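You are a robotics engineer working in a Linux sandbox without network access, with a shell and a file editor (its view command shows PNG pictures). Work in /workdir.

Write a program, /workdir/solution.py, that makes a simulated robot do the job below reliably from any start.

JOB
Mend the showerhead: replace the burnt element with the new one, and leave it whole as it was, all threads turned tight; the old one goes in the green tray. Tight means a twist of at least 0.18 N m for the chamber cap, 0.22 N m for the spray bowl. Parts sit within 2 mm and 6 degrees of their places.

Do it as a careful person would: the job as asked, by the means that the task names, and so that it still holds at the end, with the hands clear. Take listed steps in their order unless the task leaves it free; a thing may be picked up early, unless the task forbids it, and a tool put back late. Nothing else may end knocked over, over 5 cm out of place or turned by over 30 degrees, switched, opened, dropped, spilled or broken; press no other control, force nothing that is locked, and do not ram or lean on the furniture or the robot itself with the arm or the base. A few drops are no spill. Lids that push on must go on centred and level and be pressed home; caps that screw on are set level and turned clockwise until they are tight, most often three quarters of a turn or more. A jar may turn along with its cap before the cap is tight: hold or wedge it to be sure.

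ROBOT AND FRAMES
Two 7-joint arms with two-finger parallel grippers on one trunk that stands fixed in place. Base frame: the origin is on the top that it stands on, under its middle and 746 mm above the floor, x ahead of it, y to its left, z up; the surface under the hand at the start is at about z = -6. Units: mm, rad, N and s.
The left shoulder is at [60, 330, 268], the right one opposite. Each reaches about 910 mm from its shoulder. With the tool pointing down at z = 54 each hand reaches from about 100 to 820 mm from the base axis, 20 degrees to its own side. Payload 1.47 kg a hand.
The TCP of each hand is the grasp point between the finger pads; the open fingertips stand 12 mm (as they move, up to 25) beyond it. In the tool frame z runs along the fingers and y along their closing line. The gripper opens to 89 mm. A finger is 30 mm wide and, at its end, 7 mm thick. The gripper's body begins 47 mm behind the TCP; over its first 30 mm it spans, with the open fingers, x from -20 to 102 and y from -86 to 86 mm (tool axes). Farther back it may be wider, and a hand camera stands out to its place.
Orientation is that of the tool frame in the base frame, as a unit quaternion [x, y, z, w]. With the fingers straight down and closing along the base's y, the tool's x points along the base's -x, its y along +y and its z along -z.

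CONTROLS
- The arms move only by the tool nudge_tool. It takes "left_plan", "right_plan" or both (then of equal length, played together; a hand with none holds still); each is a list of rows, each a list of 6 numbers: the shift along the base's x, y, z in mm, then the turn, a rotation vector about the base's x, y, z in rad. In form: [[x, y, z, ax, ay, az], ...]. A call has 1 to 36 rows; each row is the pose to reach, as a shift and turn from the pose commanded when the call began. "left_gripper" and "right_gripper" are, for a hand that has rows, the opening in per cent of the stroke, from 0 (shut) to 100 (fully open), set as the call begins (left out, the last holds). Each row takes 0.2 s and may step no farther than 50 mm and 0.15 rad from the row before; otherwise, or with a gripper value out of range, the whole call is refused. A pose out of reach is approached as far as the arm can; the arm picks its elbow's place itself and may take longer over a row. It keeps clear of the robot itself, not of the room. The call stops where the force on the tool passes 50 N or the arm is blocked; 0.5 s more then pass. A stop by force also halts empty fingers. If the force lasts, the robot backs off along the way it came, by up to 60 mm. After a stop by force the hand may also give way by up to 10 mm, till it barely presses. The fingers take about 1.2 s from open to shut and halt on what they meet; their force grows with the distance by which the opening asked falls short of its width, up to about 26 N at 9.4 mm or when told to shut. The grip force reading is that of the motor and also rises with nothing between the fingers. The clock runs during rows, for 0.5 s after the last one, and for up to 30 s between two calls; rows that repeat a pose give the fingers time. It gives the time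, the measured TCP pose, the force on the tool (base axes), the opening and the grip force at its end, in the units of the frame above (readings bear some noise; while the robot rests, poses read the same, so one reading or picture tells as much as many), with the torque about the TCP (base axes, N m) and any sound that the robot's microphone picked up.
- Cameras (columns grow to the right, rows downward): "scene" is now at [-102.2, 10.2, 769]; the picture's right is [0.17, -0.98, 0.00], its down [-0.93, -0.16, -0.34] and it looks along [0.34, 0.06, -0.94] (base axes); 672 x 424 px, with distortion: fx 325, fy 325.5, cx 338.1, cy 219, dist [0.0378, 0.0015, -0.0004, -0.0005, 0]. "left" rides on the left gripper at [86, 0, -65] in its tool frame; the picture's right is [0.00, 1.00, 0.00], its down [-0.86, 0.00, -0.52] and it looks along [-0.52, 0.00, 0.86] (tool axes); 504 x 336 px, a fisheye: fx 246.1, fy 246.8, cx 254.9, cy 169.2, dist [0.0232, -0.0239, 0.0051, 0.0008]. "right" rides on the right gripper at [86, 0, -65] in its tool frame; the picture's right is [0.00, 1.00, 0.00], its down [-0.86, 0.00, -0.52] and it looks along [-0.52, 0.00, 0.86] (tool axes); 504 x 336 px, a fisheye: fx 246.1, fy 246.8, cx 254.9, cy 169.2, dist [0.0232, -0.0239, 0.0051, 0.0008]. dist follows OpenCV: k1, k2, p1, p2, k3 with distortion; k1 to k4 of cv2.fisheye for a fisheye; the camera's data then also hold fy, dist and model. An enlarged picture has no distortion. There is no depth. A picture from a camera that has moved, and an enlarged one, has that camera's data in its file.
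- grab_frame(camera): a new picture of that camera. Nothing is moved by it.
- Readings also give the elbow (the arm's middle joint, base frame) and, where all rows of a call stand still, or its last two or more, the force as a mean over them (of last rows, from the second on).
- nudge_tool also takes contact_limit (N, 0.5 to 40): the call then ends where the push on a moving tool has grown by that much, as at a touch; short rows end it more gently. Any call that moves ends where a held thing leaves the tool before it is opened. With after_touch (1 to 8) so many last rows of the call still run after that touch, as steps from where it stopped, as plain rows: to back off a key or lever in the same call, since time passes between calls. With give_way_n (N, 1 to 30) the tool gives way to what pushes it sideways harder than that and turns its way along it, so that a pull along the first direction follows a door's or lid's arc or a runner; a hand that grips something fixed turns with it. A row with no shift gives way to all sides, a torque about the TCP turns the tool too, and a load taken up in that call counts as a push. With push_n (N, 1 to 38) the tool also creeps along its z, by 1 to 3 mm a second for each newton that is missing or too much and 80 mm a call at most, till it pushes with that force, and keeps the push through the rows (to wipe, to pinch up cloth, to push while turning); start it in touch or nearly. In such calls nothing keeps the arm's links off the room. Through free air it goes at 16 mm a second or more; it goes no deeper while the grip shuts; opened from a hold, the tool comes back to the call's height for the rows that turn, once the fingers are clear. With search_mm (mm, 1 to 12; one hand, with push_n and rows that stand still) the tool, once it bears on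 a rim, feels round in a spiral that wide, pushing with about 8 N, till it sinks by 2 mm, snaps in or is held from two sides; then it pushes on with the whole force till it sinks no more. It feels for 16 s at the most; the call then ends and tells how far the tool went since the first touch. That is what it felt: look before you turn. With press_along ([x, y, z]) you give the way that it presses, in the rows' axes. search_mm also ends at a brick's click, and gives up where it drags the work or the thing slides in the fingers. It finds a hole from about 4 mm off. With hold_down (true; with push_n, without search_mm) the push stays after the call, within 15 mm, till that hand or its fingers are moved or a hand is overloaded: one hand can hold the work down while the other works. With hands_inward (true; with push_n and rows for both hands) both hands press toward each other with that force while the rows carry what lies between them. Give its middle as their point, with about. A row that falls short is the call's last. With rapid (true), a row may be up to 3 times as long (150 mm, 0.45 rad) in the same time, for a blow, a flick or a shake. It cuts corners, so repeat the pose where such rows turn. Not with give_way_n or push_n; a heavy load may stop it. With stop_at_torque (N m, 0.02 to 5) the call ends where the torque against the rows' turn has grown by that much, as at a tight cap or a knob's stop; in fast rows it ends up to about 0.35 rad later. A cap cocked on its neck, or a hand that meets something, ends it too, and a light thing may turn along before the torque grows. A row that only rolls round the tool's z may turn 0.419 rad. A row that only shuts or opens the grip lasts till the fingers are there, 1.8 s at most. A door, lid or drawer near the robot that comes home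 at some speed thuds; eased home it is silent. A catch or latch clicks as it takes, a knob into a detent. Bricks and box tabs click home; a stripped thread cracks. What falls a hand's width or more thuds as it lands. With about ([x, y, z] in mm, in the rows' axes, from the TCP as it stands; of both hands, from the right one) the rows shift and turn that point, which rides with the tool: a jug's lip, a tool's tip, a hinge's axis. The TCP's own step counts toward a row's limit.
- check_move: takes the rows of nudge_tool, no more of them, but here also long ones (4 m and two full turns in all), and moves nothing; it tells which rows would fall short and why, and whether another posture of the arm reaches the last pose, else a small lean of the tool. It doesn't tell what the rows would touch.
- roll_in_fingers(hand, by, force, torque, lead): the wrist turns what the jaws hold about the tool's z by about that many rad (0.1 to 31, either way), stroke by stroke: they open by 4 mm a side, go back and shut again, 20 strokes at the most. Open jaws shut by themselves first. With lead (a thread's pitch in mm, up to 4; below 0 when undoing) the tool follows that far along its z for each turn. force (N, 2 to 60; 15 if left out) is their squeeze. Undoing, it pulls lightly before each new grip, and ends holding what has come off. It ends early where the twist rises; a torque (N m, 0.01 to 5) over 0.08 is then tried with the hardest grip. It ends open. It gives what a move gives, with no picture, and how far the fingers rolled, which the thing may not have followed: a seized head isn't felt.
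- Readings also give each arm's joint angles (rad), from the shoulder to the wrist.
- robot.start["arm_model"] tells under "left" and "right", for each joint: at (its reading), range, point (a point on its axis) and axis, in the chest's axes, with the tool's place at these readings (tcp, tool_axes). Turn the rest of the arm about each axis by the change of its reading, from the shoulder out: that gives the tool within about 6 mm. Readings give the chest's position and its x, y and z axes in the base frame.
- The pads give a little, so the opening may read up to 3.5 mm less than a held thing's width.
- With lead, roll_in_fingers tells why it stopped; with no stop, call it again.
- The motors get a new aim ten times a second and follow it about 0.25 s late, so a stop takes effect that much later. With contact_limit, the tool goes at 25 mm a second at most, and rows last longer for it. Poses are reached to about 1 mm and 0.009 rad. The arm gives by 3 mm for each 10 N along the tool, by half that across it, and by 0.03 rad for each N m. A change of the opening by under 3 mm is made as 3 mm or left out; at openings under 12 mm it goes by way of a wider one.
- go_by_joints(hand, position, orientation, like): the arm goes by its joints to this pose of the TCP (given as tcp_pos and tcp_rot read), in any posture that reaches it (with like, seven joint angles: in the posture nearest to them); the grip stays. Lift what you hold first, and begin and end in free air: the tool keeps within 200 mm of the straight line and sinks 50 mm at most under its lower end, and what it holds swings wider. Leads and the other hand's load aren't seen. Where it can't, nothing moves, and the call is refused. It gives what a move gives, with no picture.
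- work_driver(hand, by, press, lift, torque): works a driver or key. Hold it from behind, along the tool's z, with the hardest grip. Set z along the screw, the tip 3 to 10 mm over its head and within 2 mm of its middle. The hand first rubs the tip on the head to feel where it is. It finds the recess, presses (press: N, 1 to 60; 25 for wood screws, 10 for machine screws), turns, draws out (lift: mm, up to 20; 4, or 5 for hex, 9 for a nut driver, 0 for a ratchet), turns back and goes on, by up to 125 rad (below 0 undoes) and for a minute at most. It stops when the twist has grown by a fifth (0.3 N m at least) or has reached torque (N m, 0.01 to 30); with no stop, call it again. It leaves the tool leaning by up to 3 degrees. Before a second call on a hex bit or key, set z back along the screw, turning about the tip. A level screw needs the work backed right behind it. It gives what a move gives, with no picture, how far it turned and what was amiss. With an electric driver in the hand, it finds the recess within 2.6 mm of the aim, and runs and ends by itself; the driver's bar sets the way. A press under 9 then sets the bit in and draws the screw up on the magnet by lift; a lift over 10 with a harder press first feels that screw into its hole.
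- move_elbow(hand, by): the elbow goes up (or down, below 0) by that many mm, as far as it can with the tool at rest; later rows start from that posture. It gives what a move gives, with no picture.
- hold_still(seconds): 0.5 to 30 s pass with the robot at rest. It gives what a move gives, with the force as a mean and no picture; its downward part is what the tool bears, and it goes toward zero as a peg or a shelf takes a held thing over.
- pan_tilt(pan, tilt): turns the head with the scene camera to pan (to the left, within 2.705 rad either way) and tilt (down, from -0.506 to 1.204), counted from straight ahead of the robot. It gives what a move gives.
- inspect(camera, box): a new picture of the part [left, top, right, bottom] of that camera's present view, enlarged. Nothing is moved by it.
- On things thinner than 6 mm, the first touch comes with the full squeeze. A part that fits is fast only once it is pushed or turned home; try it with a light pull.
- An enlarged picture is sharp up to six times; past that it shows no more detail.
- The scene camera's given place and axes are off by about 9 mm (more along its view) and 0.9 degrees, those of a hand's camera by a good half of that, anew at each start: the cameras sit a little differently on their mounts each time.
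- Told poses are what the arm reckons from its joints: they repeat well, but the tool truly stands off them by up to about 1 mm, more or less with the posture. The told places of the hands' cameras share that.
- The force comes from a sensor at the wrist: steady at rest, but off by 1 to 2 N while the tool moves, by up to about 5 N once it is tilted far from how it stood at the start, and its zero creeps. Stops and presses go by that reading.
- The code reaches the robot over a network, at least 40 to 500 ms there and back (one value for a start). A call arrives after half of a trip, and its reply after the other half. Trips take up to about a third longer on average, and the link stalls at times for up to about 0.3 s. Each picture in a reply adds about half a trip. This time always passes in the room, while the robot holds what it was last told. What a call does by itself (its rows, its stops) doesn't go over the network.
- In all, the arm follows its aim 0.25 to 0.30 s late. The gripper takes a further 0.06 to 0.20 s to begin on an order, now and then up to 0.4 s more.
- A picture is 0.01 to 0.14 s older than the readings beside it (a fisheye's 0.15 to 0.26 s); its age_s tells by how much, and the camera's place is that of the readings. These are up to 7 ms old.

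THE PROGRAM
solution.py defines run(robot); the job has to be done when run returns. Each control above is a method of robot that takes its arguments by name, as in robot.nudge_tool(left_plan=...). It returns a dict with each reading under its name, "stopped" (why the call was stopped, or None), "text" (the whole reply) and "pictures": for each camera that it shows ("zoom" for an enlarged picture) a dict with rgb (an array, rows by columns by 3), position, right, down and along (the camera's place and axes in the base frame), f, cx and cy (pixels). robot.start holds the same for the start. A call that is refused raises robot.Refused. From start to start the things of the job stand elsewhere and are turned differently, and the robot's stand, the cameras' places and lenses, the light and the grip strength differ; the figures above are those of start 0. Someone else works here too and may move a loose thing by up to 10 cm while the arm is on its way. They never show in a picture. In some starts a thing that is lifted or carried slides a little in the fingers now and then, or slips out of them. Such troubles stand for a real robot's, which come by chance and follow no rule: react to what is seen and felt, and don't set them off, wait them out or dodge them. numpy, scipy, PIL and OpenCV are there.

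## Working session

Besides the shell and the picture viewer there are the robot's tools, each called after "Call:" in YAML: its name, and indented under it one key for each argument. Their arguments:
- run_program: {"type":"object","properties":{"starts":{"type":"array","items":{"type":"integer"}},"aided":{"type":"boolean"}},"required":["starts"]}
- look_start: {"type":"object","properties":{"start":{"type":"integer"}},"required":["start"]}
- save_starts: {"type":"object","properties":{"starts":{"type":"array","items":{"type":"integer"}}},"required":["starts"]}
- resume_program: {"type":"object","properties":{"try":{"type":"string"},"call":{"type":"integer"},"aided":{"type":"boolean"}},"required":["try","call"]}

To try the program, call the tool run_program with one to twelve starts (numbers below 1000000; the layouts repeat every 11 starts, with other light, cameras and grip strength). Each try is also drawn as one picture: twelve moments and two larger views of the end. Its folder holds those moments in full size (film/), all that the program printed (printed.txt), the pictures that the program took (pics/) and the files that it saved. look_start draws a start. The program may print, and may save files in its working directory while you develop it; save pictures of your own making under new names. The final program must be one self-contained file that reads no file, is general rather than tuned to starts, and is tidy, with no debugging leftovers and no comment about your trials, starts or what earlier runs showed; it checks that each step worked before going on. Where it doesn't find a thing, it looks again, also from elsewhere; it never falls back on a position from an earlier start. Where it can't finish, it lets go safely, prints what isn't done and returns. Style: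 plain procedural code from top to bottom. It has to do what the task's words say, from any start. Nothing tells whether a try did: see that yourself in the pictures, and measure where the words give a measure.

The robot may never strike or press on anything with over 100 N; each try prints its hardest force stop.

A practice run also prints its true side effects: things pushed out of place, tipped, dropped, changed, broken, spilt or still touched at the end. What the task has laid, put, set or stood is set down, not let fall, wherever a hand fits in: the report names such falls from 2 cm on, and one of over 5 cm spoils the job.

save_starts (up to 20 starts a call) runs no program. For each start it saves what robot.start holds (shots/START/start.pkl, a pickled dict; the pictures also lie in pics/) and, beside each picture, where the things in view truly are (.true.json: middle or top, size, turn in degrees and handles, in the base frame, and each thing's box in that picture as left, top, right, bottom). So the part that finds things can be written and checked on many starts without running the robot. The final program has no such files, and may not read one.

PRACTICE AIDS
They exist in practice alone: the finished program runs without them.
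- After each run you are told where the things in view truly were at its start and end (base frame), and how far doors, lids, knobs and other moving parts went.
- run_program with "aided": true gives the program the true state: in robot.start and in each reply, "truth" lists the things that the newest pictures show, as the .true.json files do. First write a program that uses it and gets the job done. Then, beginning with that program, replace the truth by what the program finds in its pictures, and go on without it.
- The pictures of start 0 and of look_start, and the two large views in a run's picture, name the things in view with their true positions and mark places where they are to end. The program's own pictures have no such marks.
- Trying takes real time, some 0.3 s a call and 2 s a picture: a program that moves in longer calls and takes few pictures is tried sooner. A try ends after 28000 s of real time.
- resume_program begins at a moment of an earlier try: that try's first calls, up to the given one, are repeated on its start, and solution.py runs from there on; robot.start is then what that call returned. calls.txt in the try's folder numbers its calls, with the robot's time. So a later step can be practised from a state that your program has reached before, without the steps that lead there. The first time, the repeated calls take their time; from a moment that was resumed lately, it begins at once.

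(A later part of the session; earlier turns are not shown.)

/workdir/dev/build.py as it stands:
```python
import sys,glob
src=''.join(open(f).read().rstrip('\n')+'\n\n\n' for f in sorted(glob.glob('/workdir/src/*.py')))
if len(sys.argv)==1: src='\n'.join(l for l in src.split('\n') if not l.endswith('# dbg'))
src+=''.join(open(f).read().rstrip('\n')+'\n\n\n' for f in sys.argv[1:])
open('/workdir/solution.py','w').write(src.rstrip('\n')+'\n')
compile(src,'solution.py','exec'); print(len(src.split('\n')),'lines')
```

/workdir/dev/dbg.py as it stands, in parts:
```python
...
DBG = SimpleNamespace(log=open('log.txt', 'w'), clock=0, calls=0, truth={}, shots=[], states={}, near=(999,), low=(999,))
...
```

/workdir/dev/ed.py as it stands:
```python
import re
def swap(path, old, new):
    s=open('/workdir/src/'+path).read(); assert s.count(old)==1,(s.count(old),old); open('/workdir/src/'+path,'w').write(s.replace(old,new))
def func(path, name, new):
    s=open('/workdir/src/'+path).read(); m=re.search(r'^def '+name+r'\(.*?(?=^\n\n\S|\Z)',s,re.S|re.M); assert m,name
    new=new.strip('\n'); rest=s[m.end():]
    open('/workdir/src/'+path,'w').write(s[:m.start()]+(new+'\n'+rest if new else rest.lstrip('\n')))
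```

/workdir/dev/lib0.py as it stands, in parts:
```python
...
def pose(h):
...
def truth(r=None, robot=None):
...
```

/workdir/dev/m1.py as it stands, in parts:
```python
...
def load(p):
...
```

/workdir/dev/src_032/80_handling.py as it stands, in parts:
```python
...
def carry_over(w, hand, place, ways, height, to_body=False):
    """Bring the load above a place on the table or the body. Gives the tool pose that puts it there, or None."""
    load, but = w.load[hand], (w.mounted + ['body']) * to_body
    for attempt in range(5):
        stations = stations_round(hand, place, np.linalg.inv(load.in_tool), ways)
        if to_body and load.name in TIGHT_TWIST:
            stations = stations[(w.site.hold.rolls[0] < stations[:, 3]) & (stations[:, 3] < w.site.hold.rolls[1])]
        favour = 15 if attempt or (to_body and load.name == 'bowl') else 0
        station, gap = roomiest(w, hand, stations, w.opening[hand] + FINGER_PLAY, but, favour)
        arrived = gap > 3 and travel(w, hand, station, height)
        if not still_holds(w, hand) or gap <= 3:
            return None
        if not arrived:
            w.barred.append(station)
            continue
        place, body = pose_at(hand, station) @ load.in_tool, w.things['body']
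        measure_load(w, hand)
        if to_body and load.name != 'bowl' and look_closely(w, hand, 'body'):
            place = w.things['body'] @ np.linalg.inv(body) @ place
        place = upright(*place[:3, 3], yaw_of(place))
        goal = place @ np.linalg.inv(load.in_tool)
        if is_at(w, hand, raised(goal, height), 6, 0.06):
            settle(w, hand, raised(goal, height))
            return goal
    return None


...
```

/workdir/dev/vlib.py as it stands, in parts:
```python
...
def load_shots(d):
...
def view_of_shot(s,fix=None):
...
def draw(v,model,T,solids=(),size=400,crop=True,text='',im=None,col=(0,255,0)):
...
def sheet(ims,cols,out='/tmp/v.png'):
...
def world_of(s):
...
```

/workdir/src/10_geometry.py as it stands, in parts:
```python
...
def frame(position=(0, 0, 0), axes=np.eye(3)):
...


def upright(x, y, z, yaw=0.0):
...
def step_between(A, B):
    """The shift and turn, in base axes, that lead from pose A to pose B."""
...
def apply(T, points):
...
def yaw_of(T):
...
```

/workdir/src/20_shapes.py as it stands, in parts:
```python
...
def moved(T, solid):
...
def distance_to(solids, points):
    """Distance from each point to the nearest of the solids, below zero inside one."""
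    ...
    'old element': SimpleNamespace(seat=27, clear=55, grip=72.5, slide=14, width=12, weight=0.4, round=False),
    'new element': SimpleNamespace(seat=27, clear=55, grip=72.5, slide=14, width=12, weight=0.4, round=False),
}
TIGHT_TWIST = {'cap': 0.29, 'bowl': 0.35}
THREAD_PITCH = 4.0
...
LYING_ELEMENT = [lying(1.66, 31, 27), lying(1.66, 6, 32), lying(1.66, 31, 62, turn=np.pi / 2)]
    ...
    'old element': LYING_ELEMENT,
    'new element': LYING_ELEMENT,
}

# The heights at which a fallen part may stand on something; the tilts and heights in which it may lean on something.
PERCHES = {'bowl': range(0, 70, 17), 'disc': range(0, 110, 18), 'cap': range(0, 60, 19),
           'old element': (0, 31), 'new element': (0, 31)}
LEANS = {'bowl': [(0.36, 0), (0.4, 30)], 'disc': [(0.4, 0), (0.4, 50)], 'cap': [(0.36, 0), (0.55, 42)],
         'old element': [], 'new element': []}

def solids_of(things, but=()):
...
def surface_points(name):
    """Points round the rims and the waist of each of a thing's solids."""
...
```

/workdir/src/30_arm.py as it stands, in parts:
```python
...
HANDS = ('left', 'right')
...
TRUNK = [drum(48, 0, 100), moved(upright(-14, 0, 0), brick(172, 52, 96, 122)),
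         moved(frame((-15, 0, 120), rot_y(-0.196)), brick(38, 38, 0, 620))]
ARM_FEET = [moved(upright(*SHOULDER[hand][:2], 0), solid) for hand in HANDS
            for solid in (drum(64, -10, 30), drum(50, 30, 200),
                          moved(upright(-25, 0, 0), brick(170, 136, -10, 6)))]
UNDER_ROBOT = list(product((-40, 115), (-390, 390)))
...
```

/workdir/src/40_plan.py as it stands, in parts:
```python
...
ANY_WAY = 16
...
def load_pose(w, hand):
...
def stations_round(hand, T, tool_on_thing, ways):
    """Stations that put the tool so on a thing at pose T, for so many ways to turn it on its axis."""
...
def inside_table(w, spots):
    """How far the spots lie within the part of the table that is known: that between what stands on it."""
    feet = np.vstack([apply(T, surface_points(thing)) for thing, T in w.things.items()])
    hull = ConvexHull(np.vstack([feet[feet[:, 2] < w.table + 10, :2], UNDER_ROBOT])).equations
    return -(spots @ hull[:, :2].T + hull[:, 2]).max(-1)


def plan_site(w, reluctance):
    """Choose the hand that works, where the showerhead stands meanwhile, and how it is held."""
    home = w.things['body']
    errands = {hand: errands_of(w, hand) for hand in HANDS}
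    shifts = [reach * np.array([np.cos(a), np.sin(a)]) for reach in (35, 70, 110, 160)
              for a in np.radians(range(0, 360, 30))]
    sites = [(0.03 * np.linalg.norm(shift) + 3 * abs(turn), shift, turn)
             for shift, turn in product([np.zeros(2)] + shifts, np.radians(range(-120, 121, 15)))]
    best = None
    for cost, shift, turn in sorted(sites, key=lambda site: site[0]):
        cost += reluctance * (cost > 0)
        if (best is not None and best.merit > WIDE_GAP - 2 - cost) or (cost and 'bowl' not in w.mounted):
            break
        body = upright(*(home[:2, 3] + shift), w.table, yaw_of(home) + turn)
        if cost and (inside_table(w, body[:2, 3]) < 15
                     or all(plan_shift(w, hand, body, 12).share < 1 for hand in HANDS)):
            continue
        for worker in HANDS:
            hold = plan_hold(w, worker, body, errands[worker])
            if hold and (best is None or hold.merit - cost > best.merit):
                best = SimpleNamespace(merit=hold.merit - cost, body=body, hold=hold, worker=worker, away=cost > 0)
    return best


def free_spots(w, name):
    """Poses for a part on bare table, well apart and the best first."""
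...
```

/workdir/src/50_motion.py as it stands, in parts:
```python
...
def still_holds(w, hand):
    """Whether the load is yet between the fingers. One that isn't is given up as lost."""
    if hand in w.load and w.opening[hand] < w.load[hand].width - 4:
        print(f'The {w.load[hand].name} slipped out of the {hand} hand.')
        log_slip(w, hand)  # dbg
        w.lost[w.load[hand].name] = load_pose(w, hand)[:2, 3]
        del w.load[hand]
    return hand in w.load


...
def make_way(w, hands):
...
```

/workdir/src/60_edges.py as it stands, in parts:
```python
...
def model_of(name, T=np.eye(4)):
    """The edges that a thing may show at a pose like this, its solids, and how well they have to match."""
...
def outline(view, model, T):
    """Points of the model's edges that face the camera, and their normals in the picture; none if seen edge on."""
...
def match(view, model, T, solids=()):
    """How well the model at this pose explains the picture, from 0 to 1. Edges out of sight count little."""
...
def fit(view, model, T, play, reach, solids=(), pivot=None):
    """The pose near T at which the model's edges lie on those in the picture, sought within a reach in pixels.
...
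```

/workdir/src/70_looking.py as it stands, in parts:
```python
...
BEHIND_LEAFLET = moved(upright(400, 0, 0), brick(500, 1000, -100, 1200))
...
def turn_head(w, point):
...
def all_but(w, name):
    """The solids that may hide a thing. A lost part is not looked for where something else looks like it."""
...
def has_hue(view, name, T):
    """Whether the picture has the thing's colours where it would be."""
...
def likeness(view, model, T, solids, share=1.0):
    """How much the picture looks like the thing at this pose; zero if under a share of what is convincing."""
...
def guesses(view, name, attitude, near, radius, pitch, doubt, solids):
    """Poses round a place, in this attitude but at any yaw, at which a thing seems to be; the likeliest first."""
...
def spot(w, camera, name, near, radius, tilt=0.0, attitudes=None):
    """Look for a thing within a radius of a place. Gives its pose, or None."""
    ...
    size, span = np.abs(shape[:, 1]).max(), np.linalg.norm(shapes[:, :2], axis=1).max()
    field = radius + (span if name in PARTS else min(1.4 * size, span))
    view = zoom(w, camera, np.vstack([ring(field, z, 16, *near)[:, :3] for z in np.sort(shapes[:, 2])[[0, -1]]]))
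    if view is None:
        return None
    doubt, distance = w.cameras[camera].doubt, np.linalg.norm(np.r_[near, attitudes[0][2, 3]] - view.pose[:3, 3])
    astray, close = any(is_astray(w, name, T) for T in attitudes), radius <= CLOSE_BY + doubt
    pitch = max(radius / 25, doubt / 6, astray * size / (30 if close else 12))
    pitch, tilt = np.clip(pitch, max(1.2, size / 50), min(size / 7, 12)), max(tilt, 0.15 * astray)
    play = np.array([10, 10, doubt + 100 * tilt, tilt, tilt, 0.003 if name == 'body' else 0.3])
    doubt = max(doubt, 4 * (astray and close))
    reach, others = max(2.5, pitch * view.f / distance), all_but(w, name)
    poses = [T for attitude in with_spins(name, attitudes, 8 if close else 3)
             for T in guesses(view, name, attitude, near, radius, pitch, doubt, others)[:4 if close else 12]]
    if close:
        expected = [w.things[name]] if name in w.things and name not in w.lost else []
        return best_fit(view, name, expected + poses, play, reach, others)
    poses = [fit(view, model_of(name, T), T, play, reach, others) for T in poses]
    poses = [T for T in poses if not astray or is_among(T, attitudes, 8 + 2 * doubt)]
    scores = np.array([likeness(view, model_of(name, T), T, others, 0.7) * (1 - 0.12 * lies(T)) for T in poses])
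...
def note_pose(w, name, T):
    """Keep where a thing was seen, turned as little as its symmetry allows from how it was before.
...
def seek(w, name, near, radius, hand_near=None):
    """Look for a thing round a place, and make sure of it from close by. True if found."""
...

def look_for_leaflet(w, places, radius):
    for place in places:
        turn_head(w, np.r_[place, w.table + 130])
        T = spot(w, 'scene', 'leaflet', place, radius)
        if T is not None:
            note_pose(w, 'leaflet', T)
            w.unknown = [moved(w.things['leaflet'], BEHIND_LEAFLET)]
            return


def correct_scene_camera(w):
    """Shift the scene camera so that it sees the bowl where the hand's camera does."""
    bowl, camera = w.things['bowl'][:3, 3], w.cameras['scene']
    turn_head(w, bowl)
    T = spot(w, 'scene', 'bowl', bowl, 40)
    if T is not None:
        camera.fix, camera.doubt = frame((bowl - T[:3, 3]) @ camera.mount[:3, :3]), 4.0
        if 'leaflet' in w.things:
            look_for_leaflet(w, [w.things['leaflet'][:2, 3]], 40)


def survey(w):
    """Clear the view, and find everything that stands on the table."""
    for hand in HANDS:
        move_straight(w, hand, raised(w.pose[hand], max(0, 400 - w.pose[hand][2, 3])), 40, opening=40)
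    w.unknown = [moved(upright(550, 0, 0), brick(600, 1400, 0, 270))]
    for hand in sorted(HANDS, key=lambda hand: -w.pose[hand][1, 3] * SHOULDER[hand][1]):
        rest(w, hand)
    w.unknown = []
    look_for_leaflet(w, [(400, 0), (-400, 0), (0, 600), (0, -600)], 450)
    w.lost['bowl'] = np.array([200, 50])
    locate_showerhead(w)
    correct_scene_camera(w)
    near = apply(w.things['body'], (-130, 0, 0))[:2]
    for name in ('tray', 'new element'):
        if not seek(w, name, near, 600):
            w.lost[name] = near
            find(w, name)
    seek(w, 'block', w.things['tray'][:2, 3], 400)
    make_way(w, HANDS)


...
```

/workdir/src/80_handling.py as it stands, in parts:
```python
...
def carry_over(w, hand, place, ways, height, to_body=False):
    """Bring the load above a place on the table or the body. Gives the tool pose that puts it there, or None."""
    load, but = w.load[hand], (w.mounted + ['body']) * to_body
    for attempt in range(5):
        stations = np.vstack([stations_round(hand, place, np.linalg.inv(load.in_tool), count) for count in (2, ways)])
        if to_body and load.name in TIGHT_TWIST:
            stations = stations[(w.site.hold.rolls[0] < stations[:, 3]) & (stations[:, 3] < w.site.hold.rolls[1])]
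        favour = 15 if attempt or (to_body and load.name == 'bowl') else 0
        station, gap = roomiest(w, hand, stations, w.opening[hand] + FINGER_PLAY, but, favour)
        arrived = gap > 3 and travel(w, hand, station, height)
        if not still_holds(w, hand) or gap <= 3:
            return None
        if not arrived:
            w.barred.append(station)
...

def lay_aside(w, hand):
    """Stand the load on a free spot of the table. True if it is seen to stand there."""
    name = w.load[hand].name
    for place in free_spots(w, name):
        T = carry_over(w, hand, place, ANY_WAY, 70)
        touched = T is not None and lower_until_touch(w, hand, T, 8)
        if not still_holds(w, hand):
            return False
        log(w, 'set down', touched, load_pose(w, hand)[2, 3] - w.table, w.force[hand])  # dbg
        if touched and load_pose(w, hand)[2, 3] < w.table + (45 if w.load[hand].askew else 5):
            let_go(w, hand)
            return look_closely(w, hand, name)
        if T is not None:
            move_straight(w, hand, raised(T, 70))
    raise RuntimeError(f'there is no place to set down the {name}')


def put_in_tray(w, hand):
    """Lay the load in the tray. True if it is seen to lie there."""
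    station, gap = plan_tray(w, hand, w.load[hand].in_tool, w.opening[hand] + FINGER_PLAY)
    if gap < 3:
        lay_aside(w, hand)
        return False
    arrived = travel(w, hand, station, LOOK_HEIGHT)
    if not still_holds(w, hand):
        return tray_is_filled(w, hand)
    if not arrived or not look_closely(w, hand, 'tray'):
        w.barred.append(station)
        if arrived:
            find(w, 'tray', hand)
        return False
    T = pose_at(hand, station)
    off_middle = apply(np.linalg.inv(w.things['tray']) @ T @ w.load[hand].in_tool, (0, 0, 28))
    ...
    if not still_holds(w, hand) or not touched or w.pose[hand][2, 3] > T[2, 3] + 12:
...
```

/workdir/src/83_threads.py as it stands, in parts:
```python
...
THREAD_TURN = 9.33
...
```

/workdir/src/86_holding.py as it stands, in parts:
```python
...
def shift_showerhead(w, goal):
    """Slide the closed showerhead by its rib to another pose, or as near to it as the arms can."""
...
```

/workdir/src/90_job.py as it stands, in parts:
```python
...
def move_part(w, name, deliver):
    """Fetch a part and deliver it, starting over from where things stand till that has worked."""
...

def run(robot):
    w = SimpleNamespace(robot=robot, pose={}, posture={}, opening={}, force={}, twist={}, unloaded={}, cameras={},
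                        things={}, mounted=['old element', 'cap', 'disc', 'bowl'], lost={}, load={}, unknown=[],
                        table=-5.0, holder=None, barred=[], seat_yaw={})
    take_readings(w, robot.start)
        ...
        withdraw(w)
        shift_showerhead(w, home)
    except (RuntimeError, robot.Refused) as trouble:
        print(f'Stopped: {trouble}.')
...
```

View /tmp/v.png

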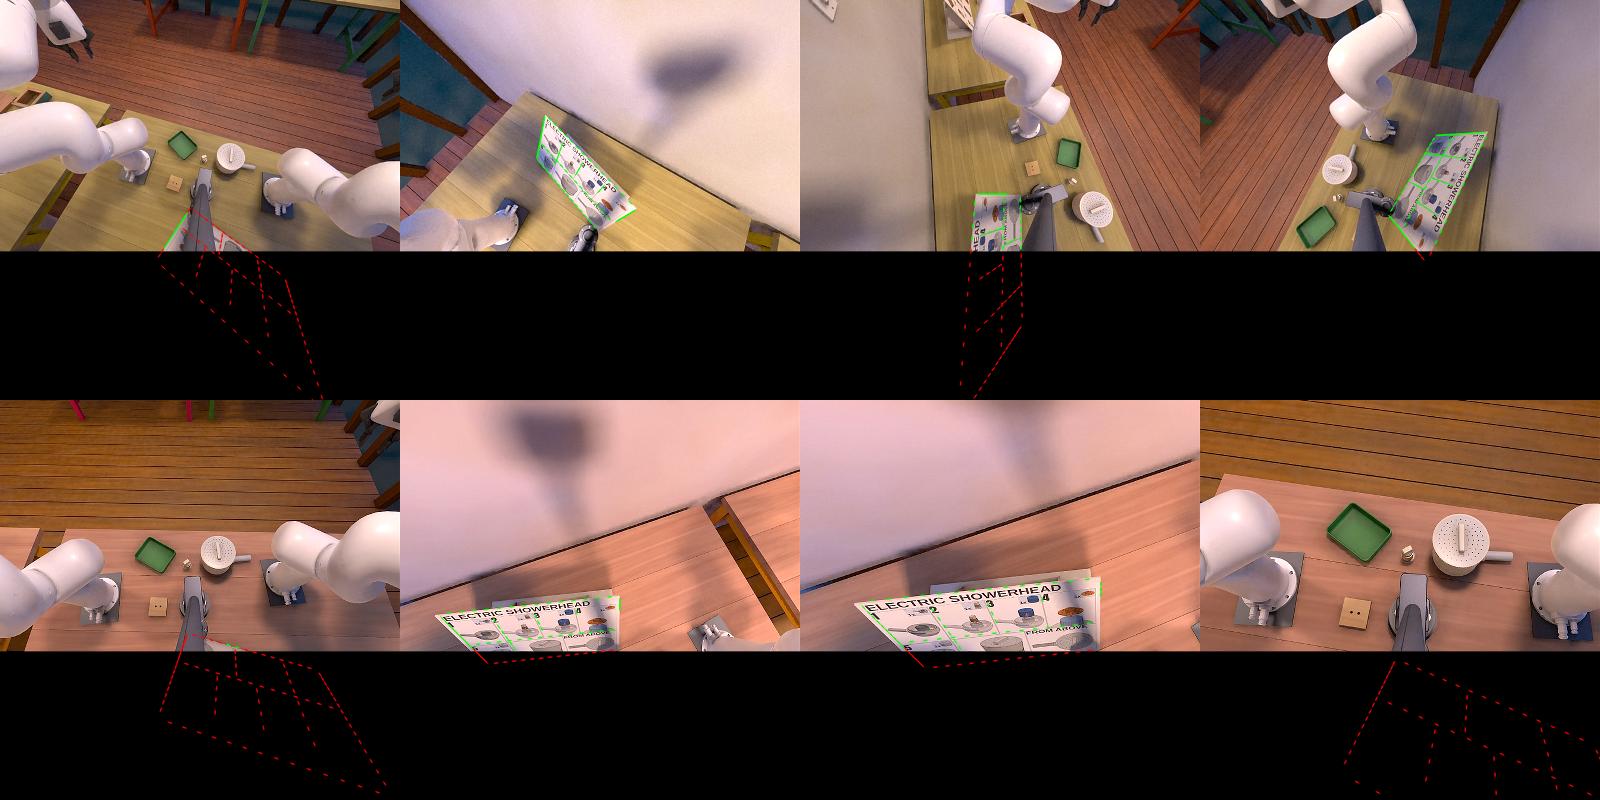

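```bash
cd /workdir && cat > /tmp/q.py <<'E'
exec(open('/workdir/dev/vlib.py').read())
T=[s for s in load_shots('/workdir/runs/040_start76') if 'leaflet' in s['things']][-1]['things']['leaflet']
s=load_shots('/workdir/runs/042_start109')[1]
v=view_of_shot(s); m=model_of('leaflet'); print(v.pose[:3,3], v.f, v.image.shape)
F=fit(v,m,T,np.array([10,10,12,0,0,.3]),10); print(F[:3,3],yaw_of(F))
G=guesses(v,'leaflet',upright(0,0,-5),np.array(s['near']),450,12,12,[])
for g in G[:30]: print(g[:3,3],round(yaw_of(g),2))
for dx in (-100,-50,0,50,100):
    print(dx,len(outline(v,m,frame((dx,0,0))@F)[0]),len(m.edges))
E
python3 /tmp/q.py; grep -H "spot scene leaflet" runs/0[34]*_start{10,21,32,43,65,76}/log.txt | cut -c1-120
```

```text
[-214.9  -25.9  770.4] 271.0 (422, 672, 3)
[-244.23 -122.94    0.66] 2.789270525161348
[-238.   -102.     19.94] 2.83
[-250. -126.   -5.] 2.83
[-382. -174.   -5.] -0.35
[-442.   -246.    -29.94] -0.09
[-346.    102.    -29.94] 0.27
[-286.   -150.     19.94] -0.8
[-322.    258.    -29.94] 0.27
[-202.    6.   -5.] 2.83
[ -94.   -378.     19.94] -2.39
[-322. -318.   -5.] 2.74
[-202.   -246.    -29.94] 3.01
[-82. -54.  -5.] -1.77
[-178.   -378.     19.94] -1.68
[-274.   -366.    -29.94] -1.24
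[ -34.   -426.    -29.94] -0.09
[-214.    150.     19.94] 0.88
[ -22.   -414.    -29.94] 0.0
[-238.   -138.    -29.94] -0.35
[-202.    -42.    -29.94] -2.83
[-214.    282.    -29.94] 0.88
[-190.     18.     19.94] -0.35
[   2.   -438.    -29.94] -2.83
[-502.   -342.     19.94] -0.71
[-610.  174.   -5.] 1.24
[-238.    294.    -29.94] 3.01
[-226.      6.    -29.94] 1.24
[ 14.     6.   -29.94] -0.09
[-598.   -390.     19.94] -0.88
[-214.    246.    -29.94] -0.09
[-574.    246.    -29.94] 0.8
-100 94 94
-50 87 94
0 75 94
50 60 94
100 50 94
runs/036_start10/log.txt:  8   15.5 spot scene leaflet (400, 0) 450 [0. 0. 0. 0.]
runs/036_start10/log.txt: 11   20.8 spot scene leaflet (-400, 0) 450 [0.78 0.4  0.   0.  ]
runs/036_start10/log.txt: 52   93.7 spot scene leaflet [-260.8  -128.63] 40 [0.81 0.71 0.   0.  ]
runs/030_start32/log.txt: 10   14.7 spot scene leaflet (400, 0) 450 [0. 0. 0. 0.]
runs/030_start32/log.txt: 13   19.5 spot scene leaflet (-400, 0) 450 [0.8 0.  0.  0. ]
runs/030_start32/log.txt: 53   76.3 spot scene leaflet [-250.89 -118.97] 40 [0.81 0.81 0.   0.  ]
runs/032_start43/log.txt:  8   13.2 spot scene leaflet (400, 0) 450 [0. 0. 0. 0.]
runs/032_start43/log.txt: 11   17.8 spot scene leaflet (-400, 0) 450 [0.69 0.   0.   0.  ]
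runs/032_start43/log.txt: 56   84.0 spot scene leaflet [-254.77 -118.82] 40 [0.8 0.7 0.  0. ]
runs/037_start65/log.txt:  8   12.9 spot scene leaflet (400, 0) 450 [0. 0. 0. 0.]
runs/037_start65/log.txt: 11   18.2 spot scene leaflet (-400, 0) 450 [0.82 0.   0.   0.  ]
runs/037_start65/log.txt: 52   82.6 spot scene leaflet [-261.53 -132.57] 40 [0.82 0.   0.   0.  ]
runs/039_start76/log.txt: 10   14.0 spot scene leaflet (400, 0) 450 [0. 0. 0. 0.]
runs/039_start76/log.txt: 13   18.5 spot scene leaflet (-400, 0) 450 [0.81 0.56 0.   0.  ]
runs/039_start76/log.txt: 54   78.9 spot scene leaflet [-243.21 -136.9 ] 40 [0.71 0.   0.   0.  ]
runs/040_start76/log.txt: 10   14.1 spot scene leaflet (400, 0) 450 [0. 0. 0. 0.]
runs/040_start76/log.txt: 13   18.8 spot scene leaflet (-400, 0) 450 [0.8  0.55 0.   0.  ]
runs/040_start76/log.txt: 54   81.8 spot scene leaflet [-243.17 -137.06] 40 [0.73 0.67 0.36 0.  ]grep: runs/0[34]*_start21/log.txt: No such file or directory
```

```bash
cd /workdir && cat >> /tmp/q.py <<'E'
print()
for g in G[:2]:
  for reach in (4,6,8,10):
    T=fit(v,m,g,np.array([10,10,12,0,0,.3]),reach); print(reach,T[:3,3],round(yaw_of(T),2),match(v,m,T),has_hue(v,'leaflet',T))
w=world_of(s); w.lost={}; zoom=lambda *a: v
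print(spot(w,'scene','leaflet',s['near'],450))
E
python3 /tmp/q.py | tail -16
```

```text
-100 94 94
-50 87 94
0 75 94
50 60 94
100 50 94

4 [-241.91 -105.43   28.05] 2.82 0.5220582976023241 False
6 [-244.23 -109.64   20.21] 2.82 0.5072705282692396 False
8 [-242.36 -117.96    9.52] 2.79 0.701547785480519 True
10 [-244.21 -122.61    1.5 ] 2.79 0.8106123049718156 True
4 [-249.18 -123.52   -8.55] 2.82 0.5911118331156772 False
6 [-249.22 -123.43   -8.79] 2.83 0.5889852622493055 False
8 [-247.52 -118.12    3.15] 2.82 0.6447752745974779 True
10 [-247.58 -118.15    3.49] 2.82 0.6435643519681076 True
  0    0.0 spot scene leaflet (-400, 0) 450 [0. 0. 0. 0.]
None
```

```bash
cd /workdir && cat > dev/h4.py <<'E'
exec(open('/workdir/dev/vlib.py').read())
log=lambda *a: None
import os
m=model_of('leaflet'); R=[]
T10=upright(-248,-127,-5,2.81)
for d in sorted(glob.glob('/workdir/runs/03[0-9]_start*')+glob.glob('/workdir/runs/04*_start*')):
    if not os.path.exists(d+'/shots.pkl'): continue
    S=load_shots(d); ten=int(d.split('start')[1])%11==10
    for s in S:
        if s['tag']=='spot leaflet' and s['radius']==450 and tuple(s['near'])==((-400,0) if ten else (400,0)):
            v=view_of_shot(s); G=guesses(v,'leaflet',upright(0,0,-5),np.array(s['near']),450,12,12,[])[:12]
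            row=[]
            for k in (1,2,2.5,3):
                F=[fit(v,m,g,np.array([10,10,12,0,0,.3]),k*12*v.f/np.linalg.norm(np.r_[s['near'],0]-v.pose[:3,3])) for g in G]
                sc=np.array([likeness(v,m,T,[],0.7) for T in F]); row+=[sc.max(),(sc>0).sum()]
            R.append(row); 
            if min(row[::2])<0.7 or ten: print(d[14:],np.array(row))
R=np.array(R); print(len(R),R.min(0),R.mean(0))
E
python3 dev/h4.py
```

```text
030_start32 [0.79 1.   0.8  1.   0.8  1.   0.8  1.  ]
032_start43 [0. 0. 0. 0. 0. 0. 0. 0.]
033_start1 [0.62 2.   0.81 3.   0.81 4.   0.81 4.  ]
033_start8 [0.6  1.   0.79 1.   0.8  1.   0.8  1.  ]
034_start8 [0.6 1.  0.8 1.  0.8 1.  0.8 1. ]
036_start1 [0.63 3.   0.81 3.   0.81 3.   0.81 4.  ]
036_start10 [0.78 2.   0.79 2.   0.79 2.   0.79 2.  ]
036_start7 [0.75 1.   0.75 2.   0.75 2.   0.65 2.  ]
037_start61 [0.67 2.   0.67 2.   0.67 2.   0.67 2.  ]
037_start65 [0.82 1.   0.82 1.   0.82 1.   0.82 1.  ]
038_start62 [0.7  1.   0.73 2.   0.73 2.   0.73 2.  ]
039_start76 [0.81 2.   0.8  2.   0.81 2.   0.81 2.  ]
040_start76 [0.8  2.   0.81 2.   0.78 2.   0.8  2.  ]
042_start109 [0.51 1.   0.81 3.   0.81 2.   0.81 3.  ]
85 [0. 0. 0. 0. 0. 0. 0. 0.] [0.76 2.14 0.77 2.4  0.77 2.44 0.77 2.54]
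```

```bash
cd /workdir && cat > /tmp/q.py <<'E'
exec(open('/workdir/dev/vlib.py').read())
T=upright(-248,-127,-5,2.81)
s=load_shots('/workdir/runs/032_start43')[1]
v=view_of_shot(s); m=model_of('leaflet'); print(v.pose[:3,3], v.f, v.image.shape,s['near'])
F=fit(v,m,T,np.array([10,10,12,0,0,.3]),10); print(F[:3,3],yaw_of(F),match(v,m,F),has_hue(v,'leaflet',F))
G=guesses(v,'leaflet',upright(0,0,-5),np.array(s['near']),450,12,12,[])
for g in G[:5]: print(g[:3,3],round(yaw_of(g),2))
for dx in (-150,-100,-50,0,50,100,150):
    print(dx,[len(outline(v,m,frame((dx,dy,0))@F)[0]) for dy in (-100,0,100)])
sheet([draw(v,m,F,size=600,crop=False)],1)
E
python3 /tmp/q.py
```

```text
[-214.7  -25.9  770.1] 329.7 (422, 672, 3) (-400, 0)
[-251.7  -118.82  -14.68] 2.801713922375011 0.6681195355257645 True
[-394. -174.   -5.] -0.35
[-262.   -126.    -29.93] 2.83
[-442. -246.   -5.] -0.09
[-238.    -66.     19.93] 2.83
[-346.   78.   -5.] 0.27
-150 [94, 94, 94]
-100 [91, 94, 94]
-50 [83, 89, 94]
0 [72, 79, 89]
50 [63, 62, 73]
100 [57, 50, 55]
150 [0, 45, 47]
```

```bash
cd /workdir && cat > dev/h4.py <<'E'
exec(open('/workdir/dev/vlib.py').read())
log=lambda *a: None
import os
m=model_of('leaflet'); rng=np.random.default_rng(0)
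if not os.path.exists('/tmp/leaf.pkl'):
    L=[]
    for d in sorted(glob.glob('/workdir/runs/0[234][0-9]_start*')):
        if not os.path.exists(d+'/shots.pkl'): continue
        S=load_shots(d); ten=int(d.split('start')[1])%11==10
        L+=[s for s in S if s['tag']=='spot leaflet' and s.get('radius')==450 and tuple(s['near'])==((-400,0) if ten else (400,0))]
    pickle.dump(L,open('/tmp/leaf.pkl','wb'))
L=pickle.load(open('/tmp/leaf.pkl','rb'))
L=[s for s in L if s['near'][0]<0]*3+[s for s in L if s['near'][0]>0][::6]
for pitch in (12,9):
    R=[]; t=time.time(); rng=np.random.default_rng(0)
    for s in L:
        v=view_of_shot(s); G=guesses(v,'leaflet',upright(0,0,-5),np.array(s['near'])+rng.uniform(-30,30,2),450,pitch,12,[])[:12]
        row=[]
        for k in (1,2.5):
            F=[fit(v,m,g,np.array([10,10,12,0,0,.3]),k*pitch*v.f/np.linalg.norm(np.r_[s['near'],0]-v.pose[:3,3])) for g in G]
            sc=np.array([likeness(v,m,T,[],0.7) for T in F]); row+=[sc.max()]
        R.append(row)
    R=np.array(R); print(pitch,len(R),(time.time()-t)/len(R)); print(np.sort(R,0)[:14].T)
E
python3 dev/h4.py
```

```text
12 41 3.612669636563557
[[0.   0.   0.59 0.59 0.61 0.61 0.62 0.64 0.66 0.66 0.67 0.68 0.7  0.7 ]
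 [0.   0.   0.61 0.63 0.66 0.66 0.67 0.7  0.7  0.7  0.71 0.72 0.73 0.73]]
9 41 7.643886862731561
[[0.6  0.62 0.63 0.66 0.7  0.7  0.71 0.72 0.72 0.75 0.75 0.76 0.76 0.77]
 [0.6  0.6  0.63 0.7  0.72 0.75 0.75 0.75 0.75 0.77 0.78 0.78 0.78 0.78]]
```

```bash
cd /workdir && cat > /tmp/e.py <<'E'
exec(open('/workdir/dev/ed.py').read())
swap('70_looking.py','min(size / 7, 12)','min(size / 7, 9)')
swap('70_looking.py',"reach, others = max(2.5, pitch * view.f / distance), all_but(w, name)","reach, others = max(2.5, (2 if name == 'leaflet' else 1) * pitch * view.f / distance), all_but(w, name)")
swap('70_looking.py',"    look_for_leaflet(w, [(400, 0), (-400, 0), (0, 600), (0, -600)], 450)\n","    look_for_leaflet(w)\n")
swap('70_looking.py','''        if 'leaflet' in w.things:
            look_for_leaflet(w, [w.things['leaflet'][:2, 3]], 40)
''','')
swap('70_looking.py',"    correct_scene_camera(w)\n    near","    correct_scene_camera(w)\n    look_for_leaflet(w)\n    near")
func('70_looking.py','look_for_leaflet','''
def look_for_leaflet(w):
    """Look all round for the leaflet, the one tall thing on the table, or measure it anew if it is known."""
    known = 'leaflet' in w.things
    for place in [w.things['leaflet'][:2, 3]] if known else [(400, 0), (-400, 0), (0, 450), (0, -450)]:
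        turn_head(w, np.r_[place, w.table + 130])
        T = spot(w, 'scene', 'leaflet', place, 40 if known else 450)
        if T is not None:
            note_pose(w, 'leaflet', T)
            w.unknown = [moved(w.things['leaflet'], BEHIND_LEAFLET)]
            return
''')
swap('40_plan.py','''    feet = np.vstack([apply(T, surface_points(thing)) for thing, T in w.things.items()])
    hull = ConvexHull(np.vstack([feet[feet[:, 2] < w.table + 10, :2], UNDER_ROBOT])).equations
''','''    feet = [(x, y) for thing, T in w.things.items() for x, y, z in apply(T, surface_points(thing)) if z < w.table + 10]
    hull = ConvexHull(feet + UNDER_ROBOT).equations
''')
swap('20_shapes.py',"""    'new element': SimpleNamespace(seat=27, clear=55, grip=72.5, slide=14, width=12, weight=0.4, round=False),
""","""    'new element': SimpleNamespace(seat=27, clear=55, grip=72.5, slide=14, width=12, weight=0.4, round=False),
    'block': SimpleNamespace(seat=0, clear=40, grip=27, slide=10, width=60, weight=0.3, round=False),
""")
swap('20_shapes.py',"""    'new element': LYING_ELEMENT,
}""","""    'new element': LYING_ELEMENT,
    'block': [],
}""")
swap('20_shapes.py',"'new element': (0, 31)}","'new element': (0, 31), 'block': (0,)}")
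swap('20_shapes.py',"'new element': []}","'new element': [], 'block': []}")
swap('50_motion.py',"""        w.lost[w.load[hand].name] = load_pose(w, hand)[:2, 3]
""","""        w.lost[w.load[hand].name], w.dropped = load_pose(w, hand)[:2, 3], True
""")
swap('80_handling.py',"""        stations = np.vstack([stations_round(hand, place, np.linalg.inv(load.in_tool), count) for count in (2, ways)])
""","""        stations = stations_round(hand, place, np.linalg.inv(load.in_tool), ways)
""")
swap('80_handling.py','''def lay_aside(w, hand):
    """Stand the load on a free spot of the table. True if it is seen to stand there."""
    name = w.load[hand].name
    for place in free_spots(w, name):
        T = carry_over(w, hand, place, ANY_WAY, 70)
''','''def set_down(w, hand, places, ways):
    """Stand the load on the table, at the first of the places that will do. True if it is seen to stand there."""
    name = w.load[hand].name
    for place in places:
        T = carry_over(w, hand, place, ways, 70)
''')
swap('80_handling.py','''def put_in_tray(w, hand):''','''def lay_aside(w, hand):
    return set_down(w, hand, free_spots(w, w.load[hand].name), ANY_WAY)


def put_back(w, hand):
    return set_down(w, hand, [w.homes[w.load[hand].name]], 1)


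def put_in_tray(w, hand):''')
swap('90_job.py','''def run(robot):''','''def tidy_up(w):
    """Bring the showerhead back to where it stood, and the block too if a falling part has knocked it aside."""
    shift_showerhead(w, w.homes['body'])
    if w.dropped and 'block' in w.homes and seek(w, 'block', w.homes['block'][:2, 3], 0):
        step = step_between(w.things['block'], w.homes['block'])
        if np.linalg.norm(step[:2]) > 30 or abs(step[5]) > 0.3:
            move_part(w, 'block', put_back)
    make_way(w, HANDS)


def run(robot):''')
swap('90_job.py',"""        home = w.things['body']
        w.seat_yaw['bowl'] = yaw_of(w.things['bowl']) - yaw_of(home) + THREAD_TURN
""","""        w.homes = dict(w.things)
        w.seat_yaw['bowl'] = yaw_of(w.things['bowl']) - yaw_of(w.things['body']) + THREAD_TURN
""")
swap('90_job.py',"        shift_showerhead(w, home)\n","        tidy_up(w)\n")
swap('90_job.py',"barred=[], seat_yaw={})","barred=[], seat_yaw={}, dropped=False)")
E
python3 /tmp/e.py; grep -n "stations_round" -A3 src/40_plan.py | head -8; cat > dev/block.py <<'E'
_tidy_up = tidy_up
def tidy_up(w):
    rng = np.random.default_rng(int(1000 * abs(w.table))); home = w.homes['block']
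    shift_showerhead(w, w.homes['body'])
    sol = solids_of(w.things, ['block']) + TRUNK + ARM_FEET; places = []
    while len(places) < 8:
        a = rng.uniform(0, 6.28); P = frame(np.r_[np.cos(a), np.sin(a), 0] * rng.uniform(55, 90)) @ home @ upright(0, 0, 0, rng.uniform(-.7, .7))
        if distance_to(sol, apply(P, surface_points('block'))).min() > 8 and inside_table(w, P[:2, 3]) > 20: places.append(P)
    move_part(w, 'block', lambda w, hand: set_down(w, hand, places, 1))
    print('BLOCK', DBG.truth['block']['centre'], DBG.truth['block']['yaw'], DBG.calls)
    w.things['block'] = home; w.dropped = True; make_way(w, HANDS)
    _tidy_up(w)
    print('BLOCK', DBG.truth['block']['centre'], DBG.truth['block']['yaw'], DBG.calls)
E
python3 dev/build.py dev/dbg.py dev/block.py
```

```text
168:def stations_round(hand, T, tool_on_thing, ways):
169-    """Stations that put the tool so on a thing at pose T, for so many ways to turn it on its axis."""
170-    return np.array([station_of(hand, T @ upright(0, 0, 0, 2 * np.pi * way / ways) @ tool_on_thing)
171-                     for way in range(ways)])
--
216:        stations = stations_round(hand, w.things['tray'] @ upright(offset, 0, TRAY_FLOOR), on_floor, ANY_WAY)
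217-        free = [(cdist(rim, apply(pose_at(hand, station), balls[:, :3])) - balls[:, 3]).min() > 3
218-                for station in stations]
2266 lines
```

```bash
cd /workdir && cat > /tmp/e.py <<'E'
exec(open('/workdir/dev/ed.py').read())
swap('80_handling.py',"""        stations = stations_round(hand, place, np.linalg.inv(load.in_tool), ways)
""","""        stations = np.vstack([stations_round(hand, place, np.linalg.inv(load.in_tool), count)
                              for count in (min(2, ways), ways)])
""")
E
python3 /tmp/e.py; python3 dev/build.py dev/dbg.py dev/block.py
```

```text
2267 lines
```

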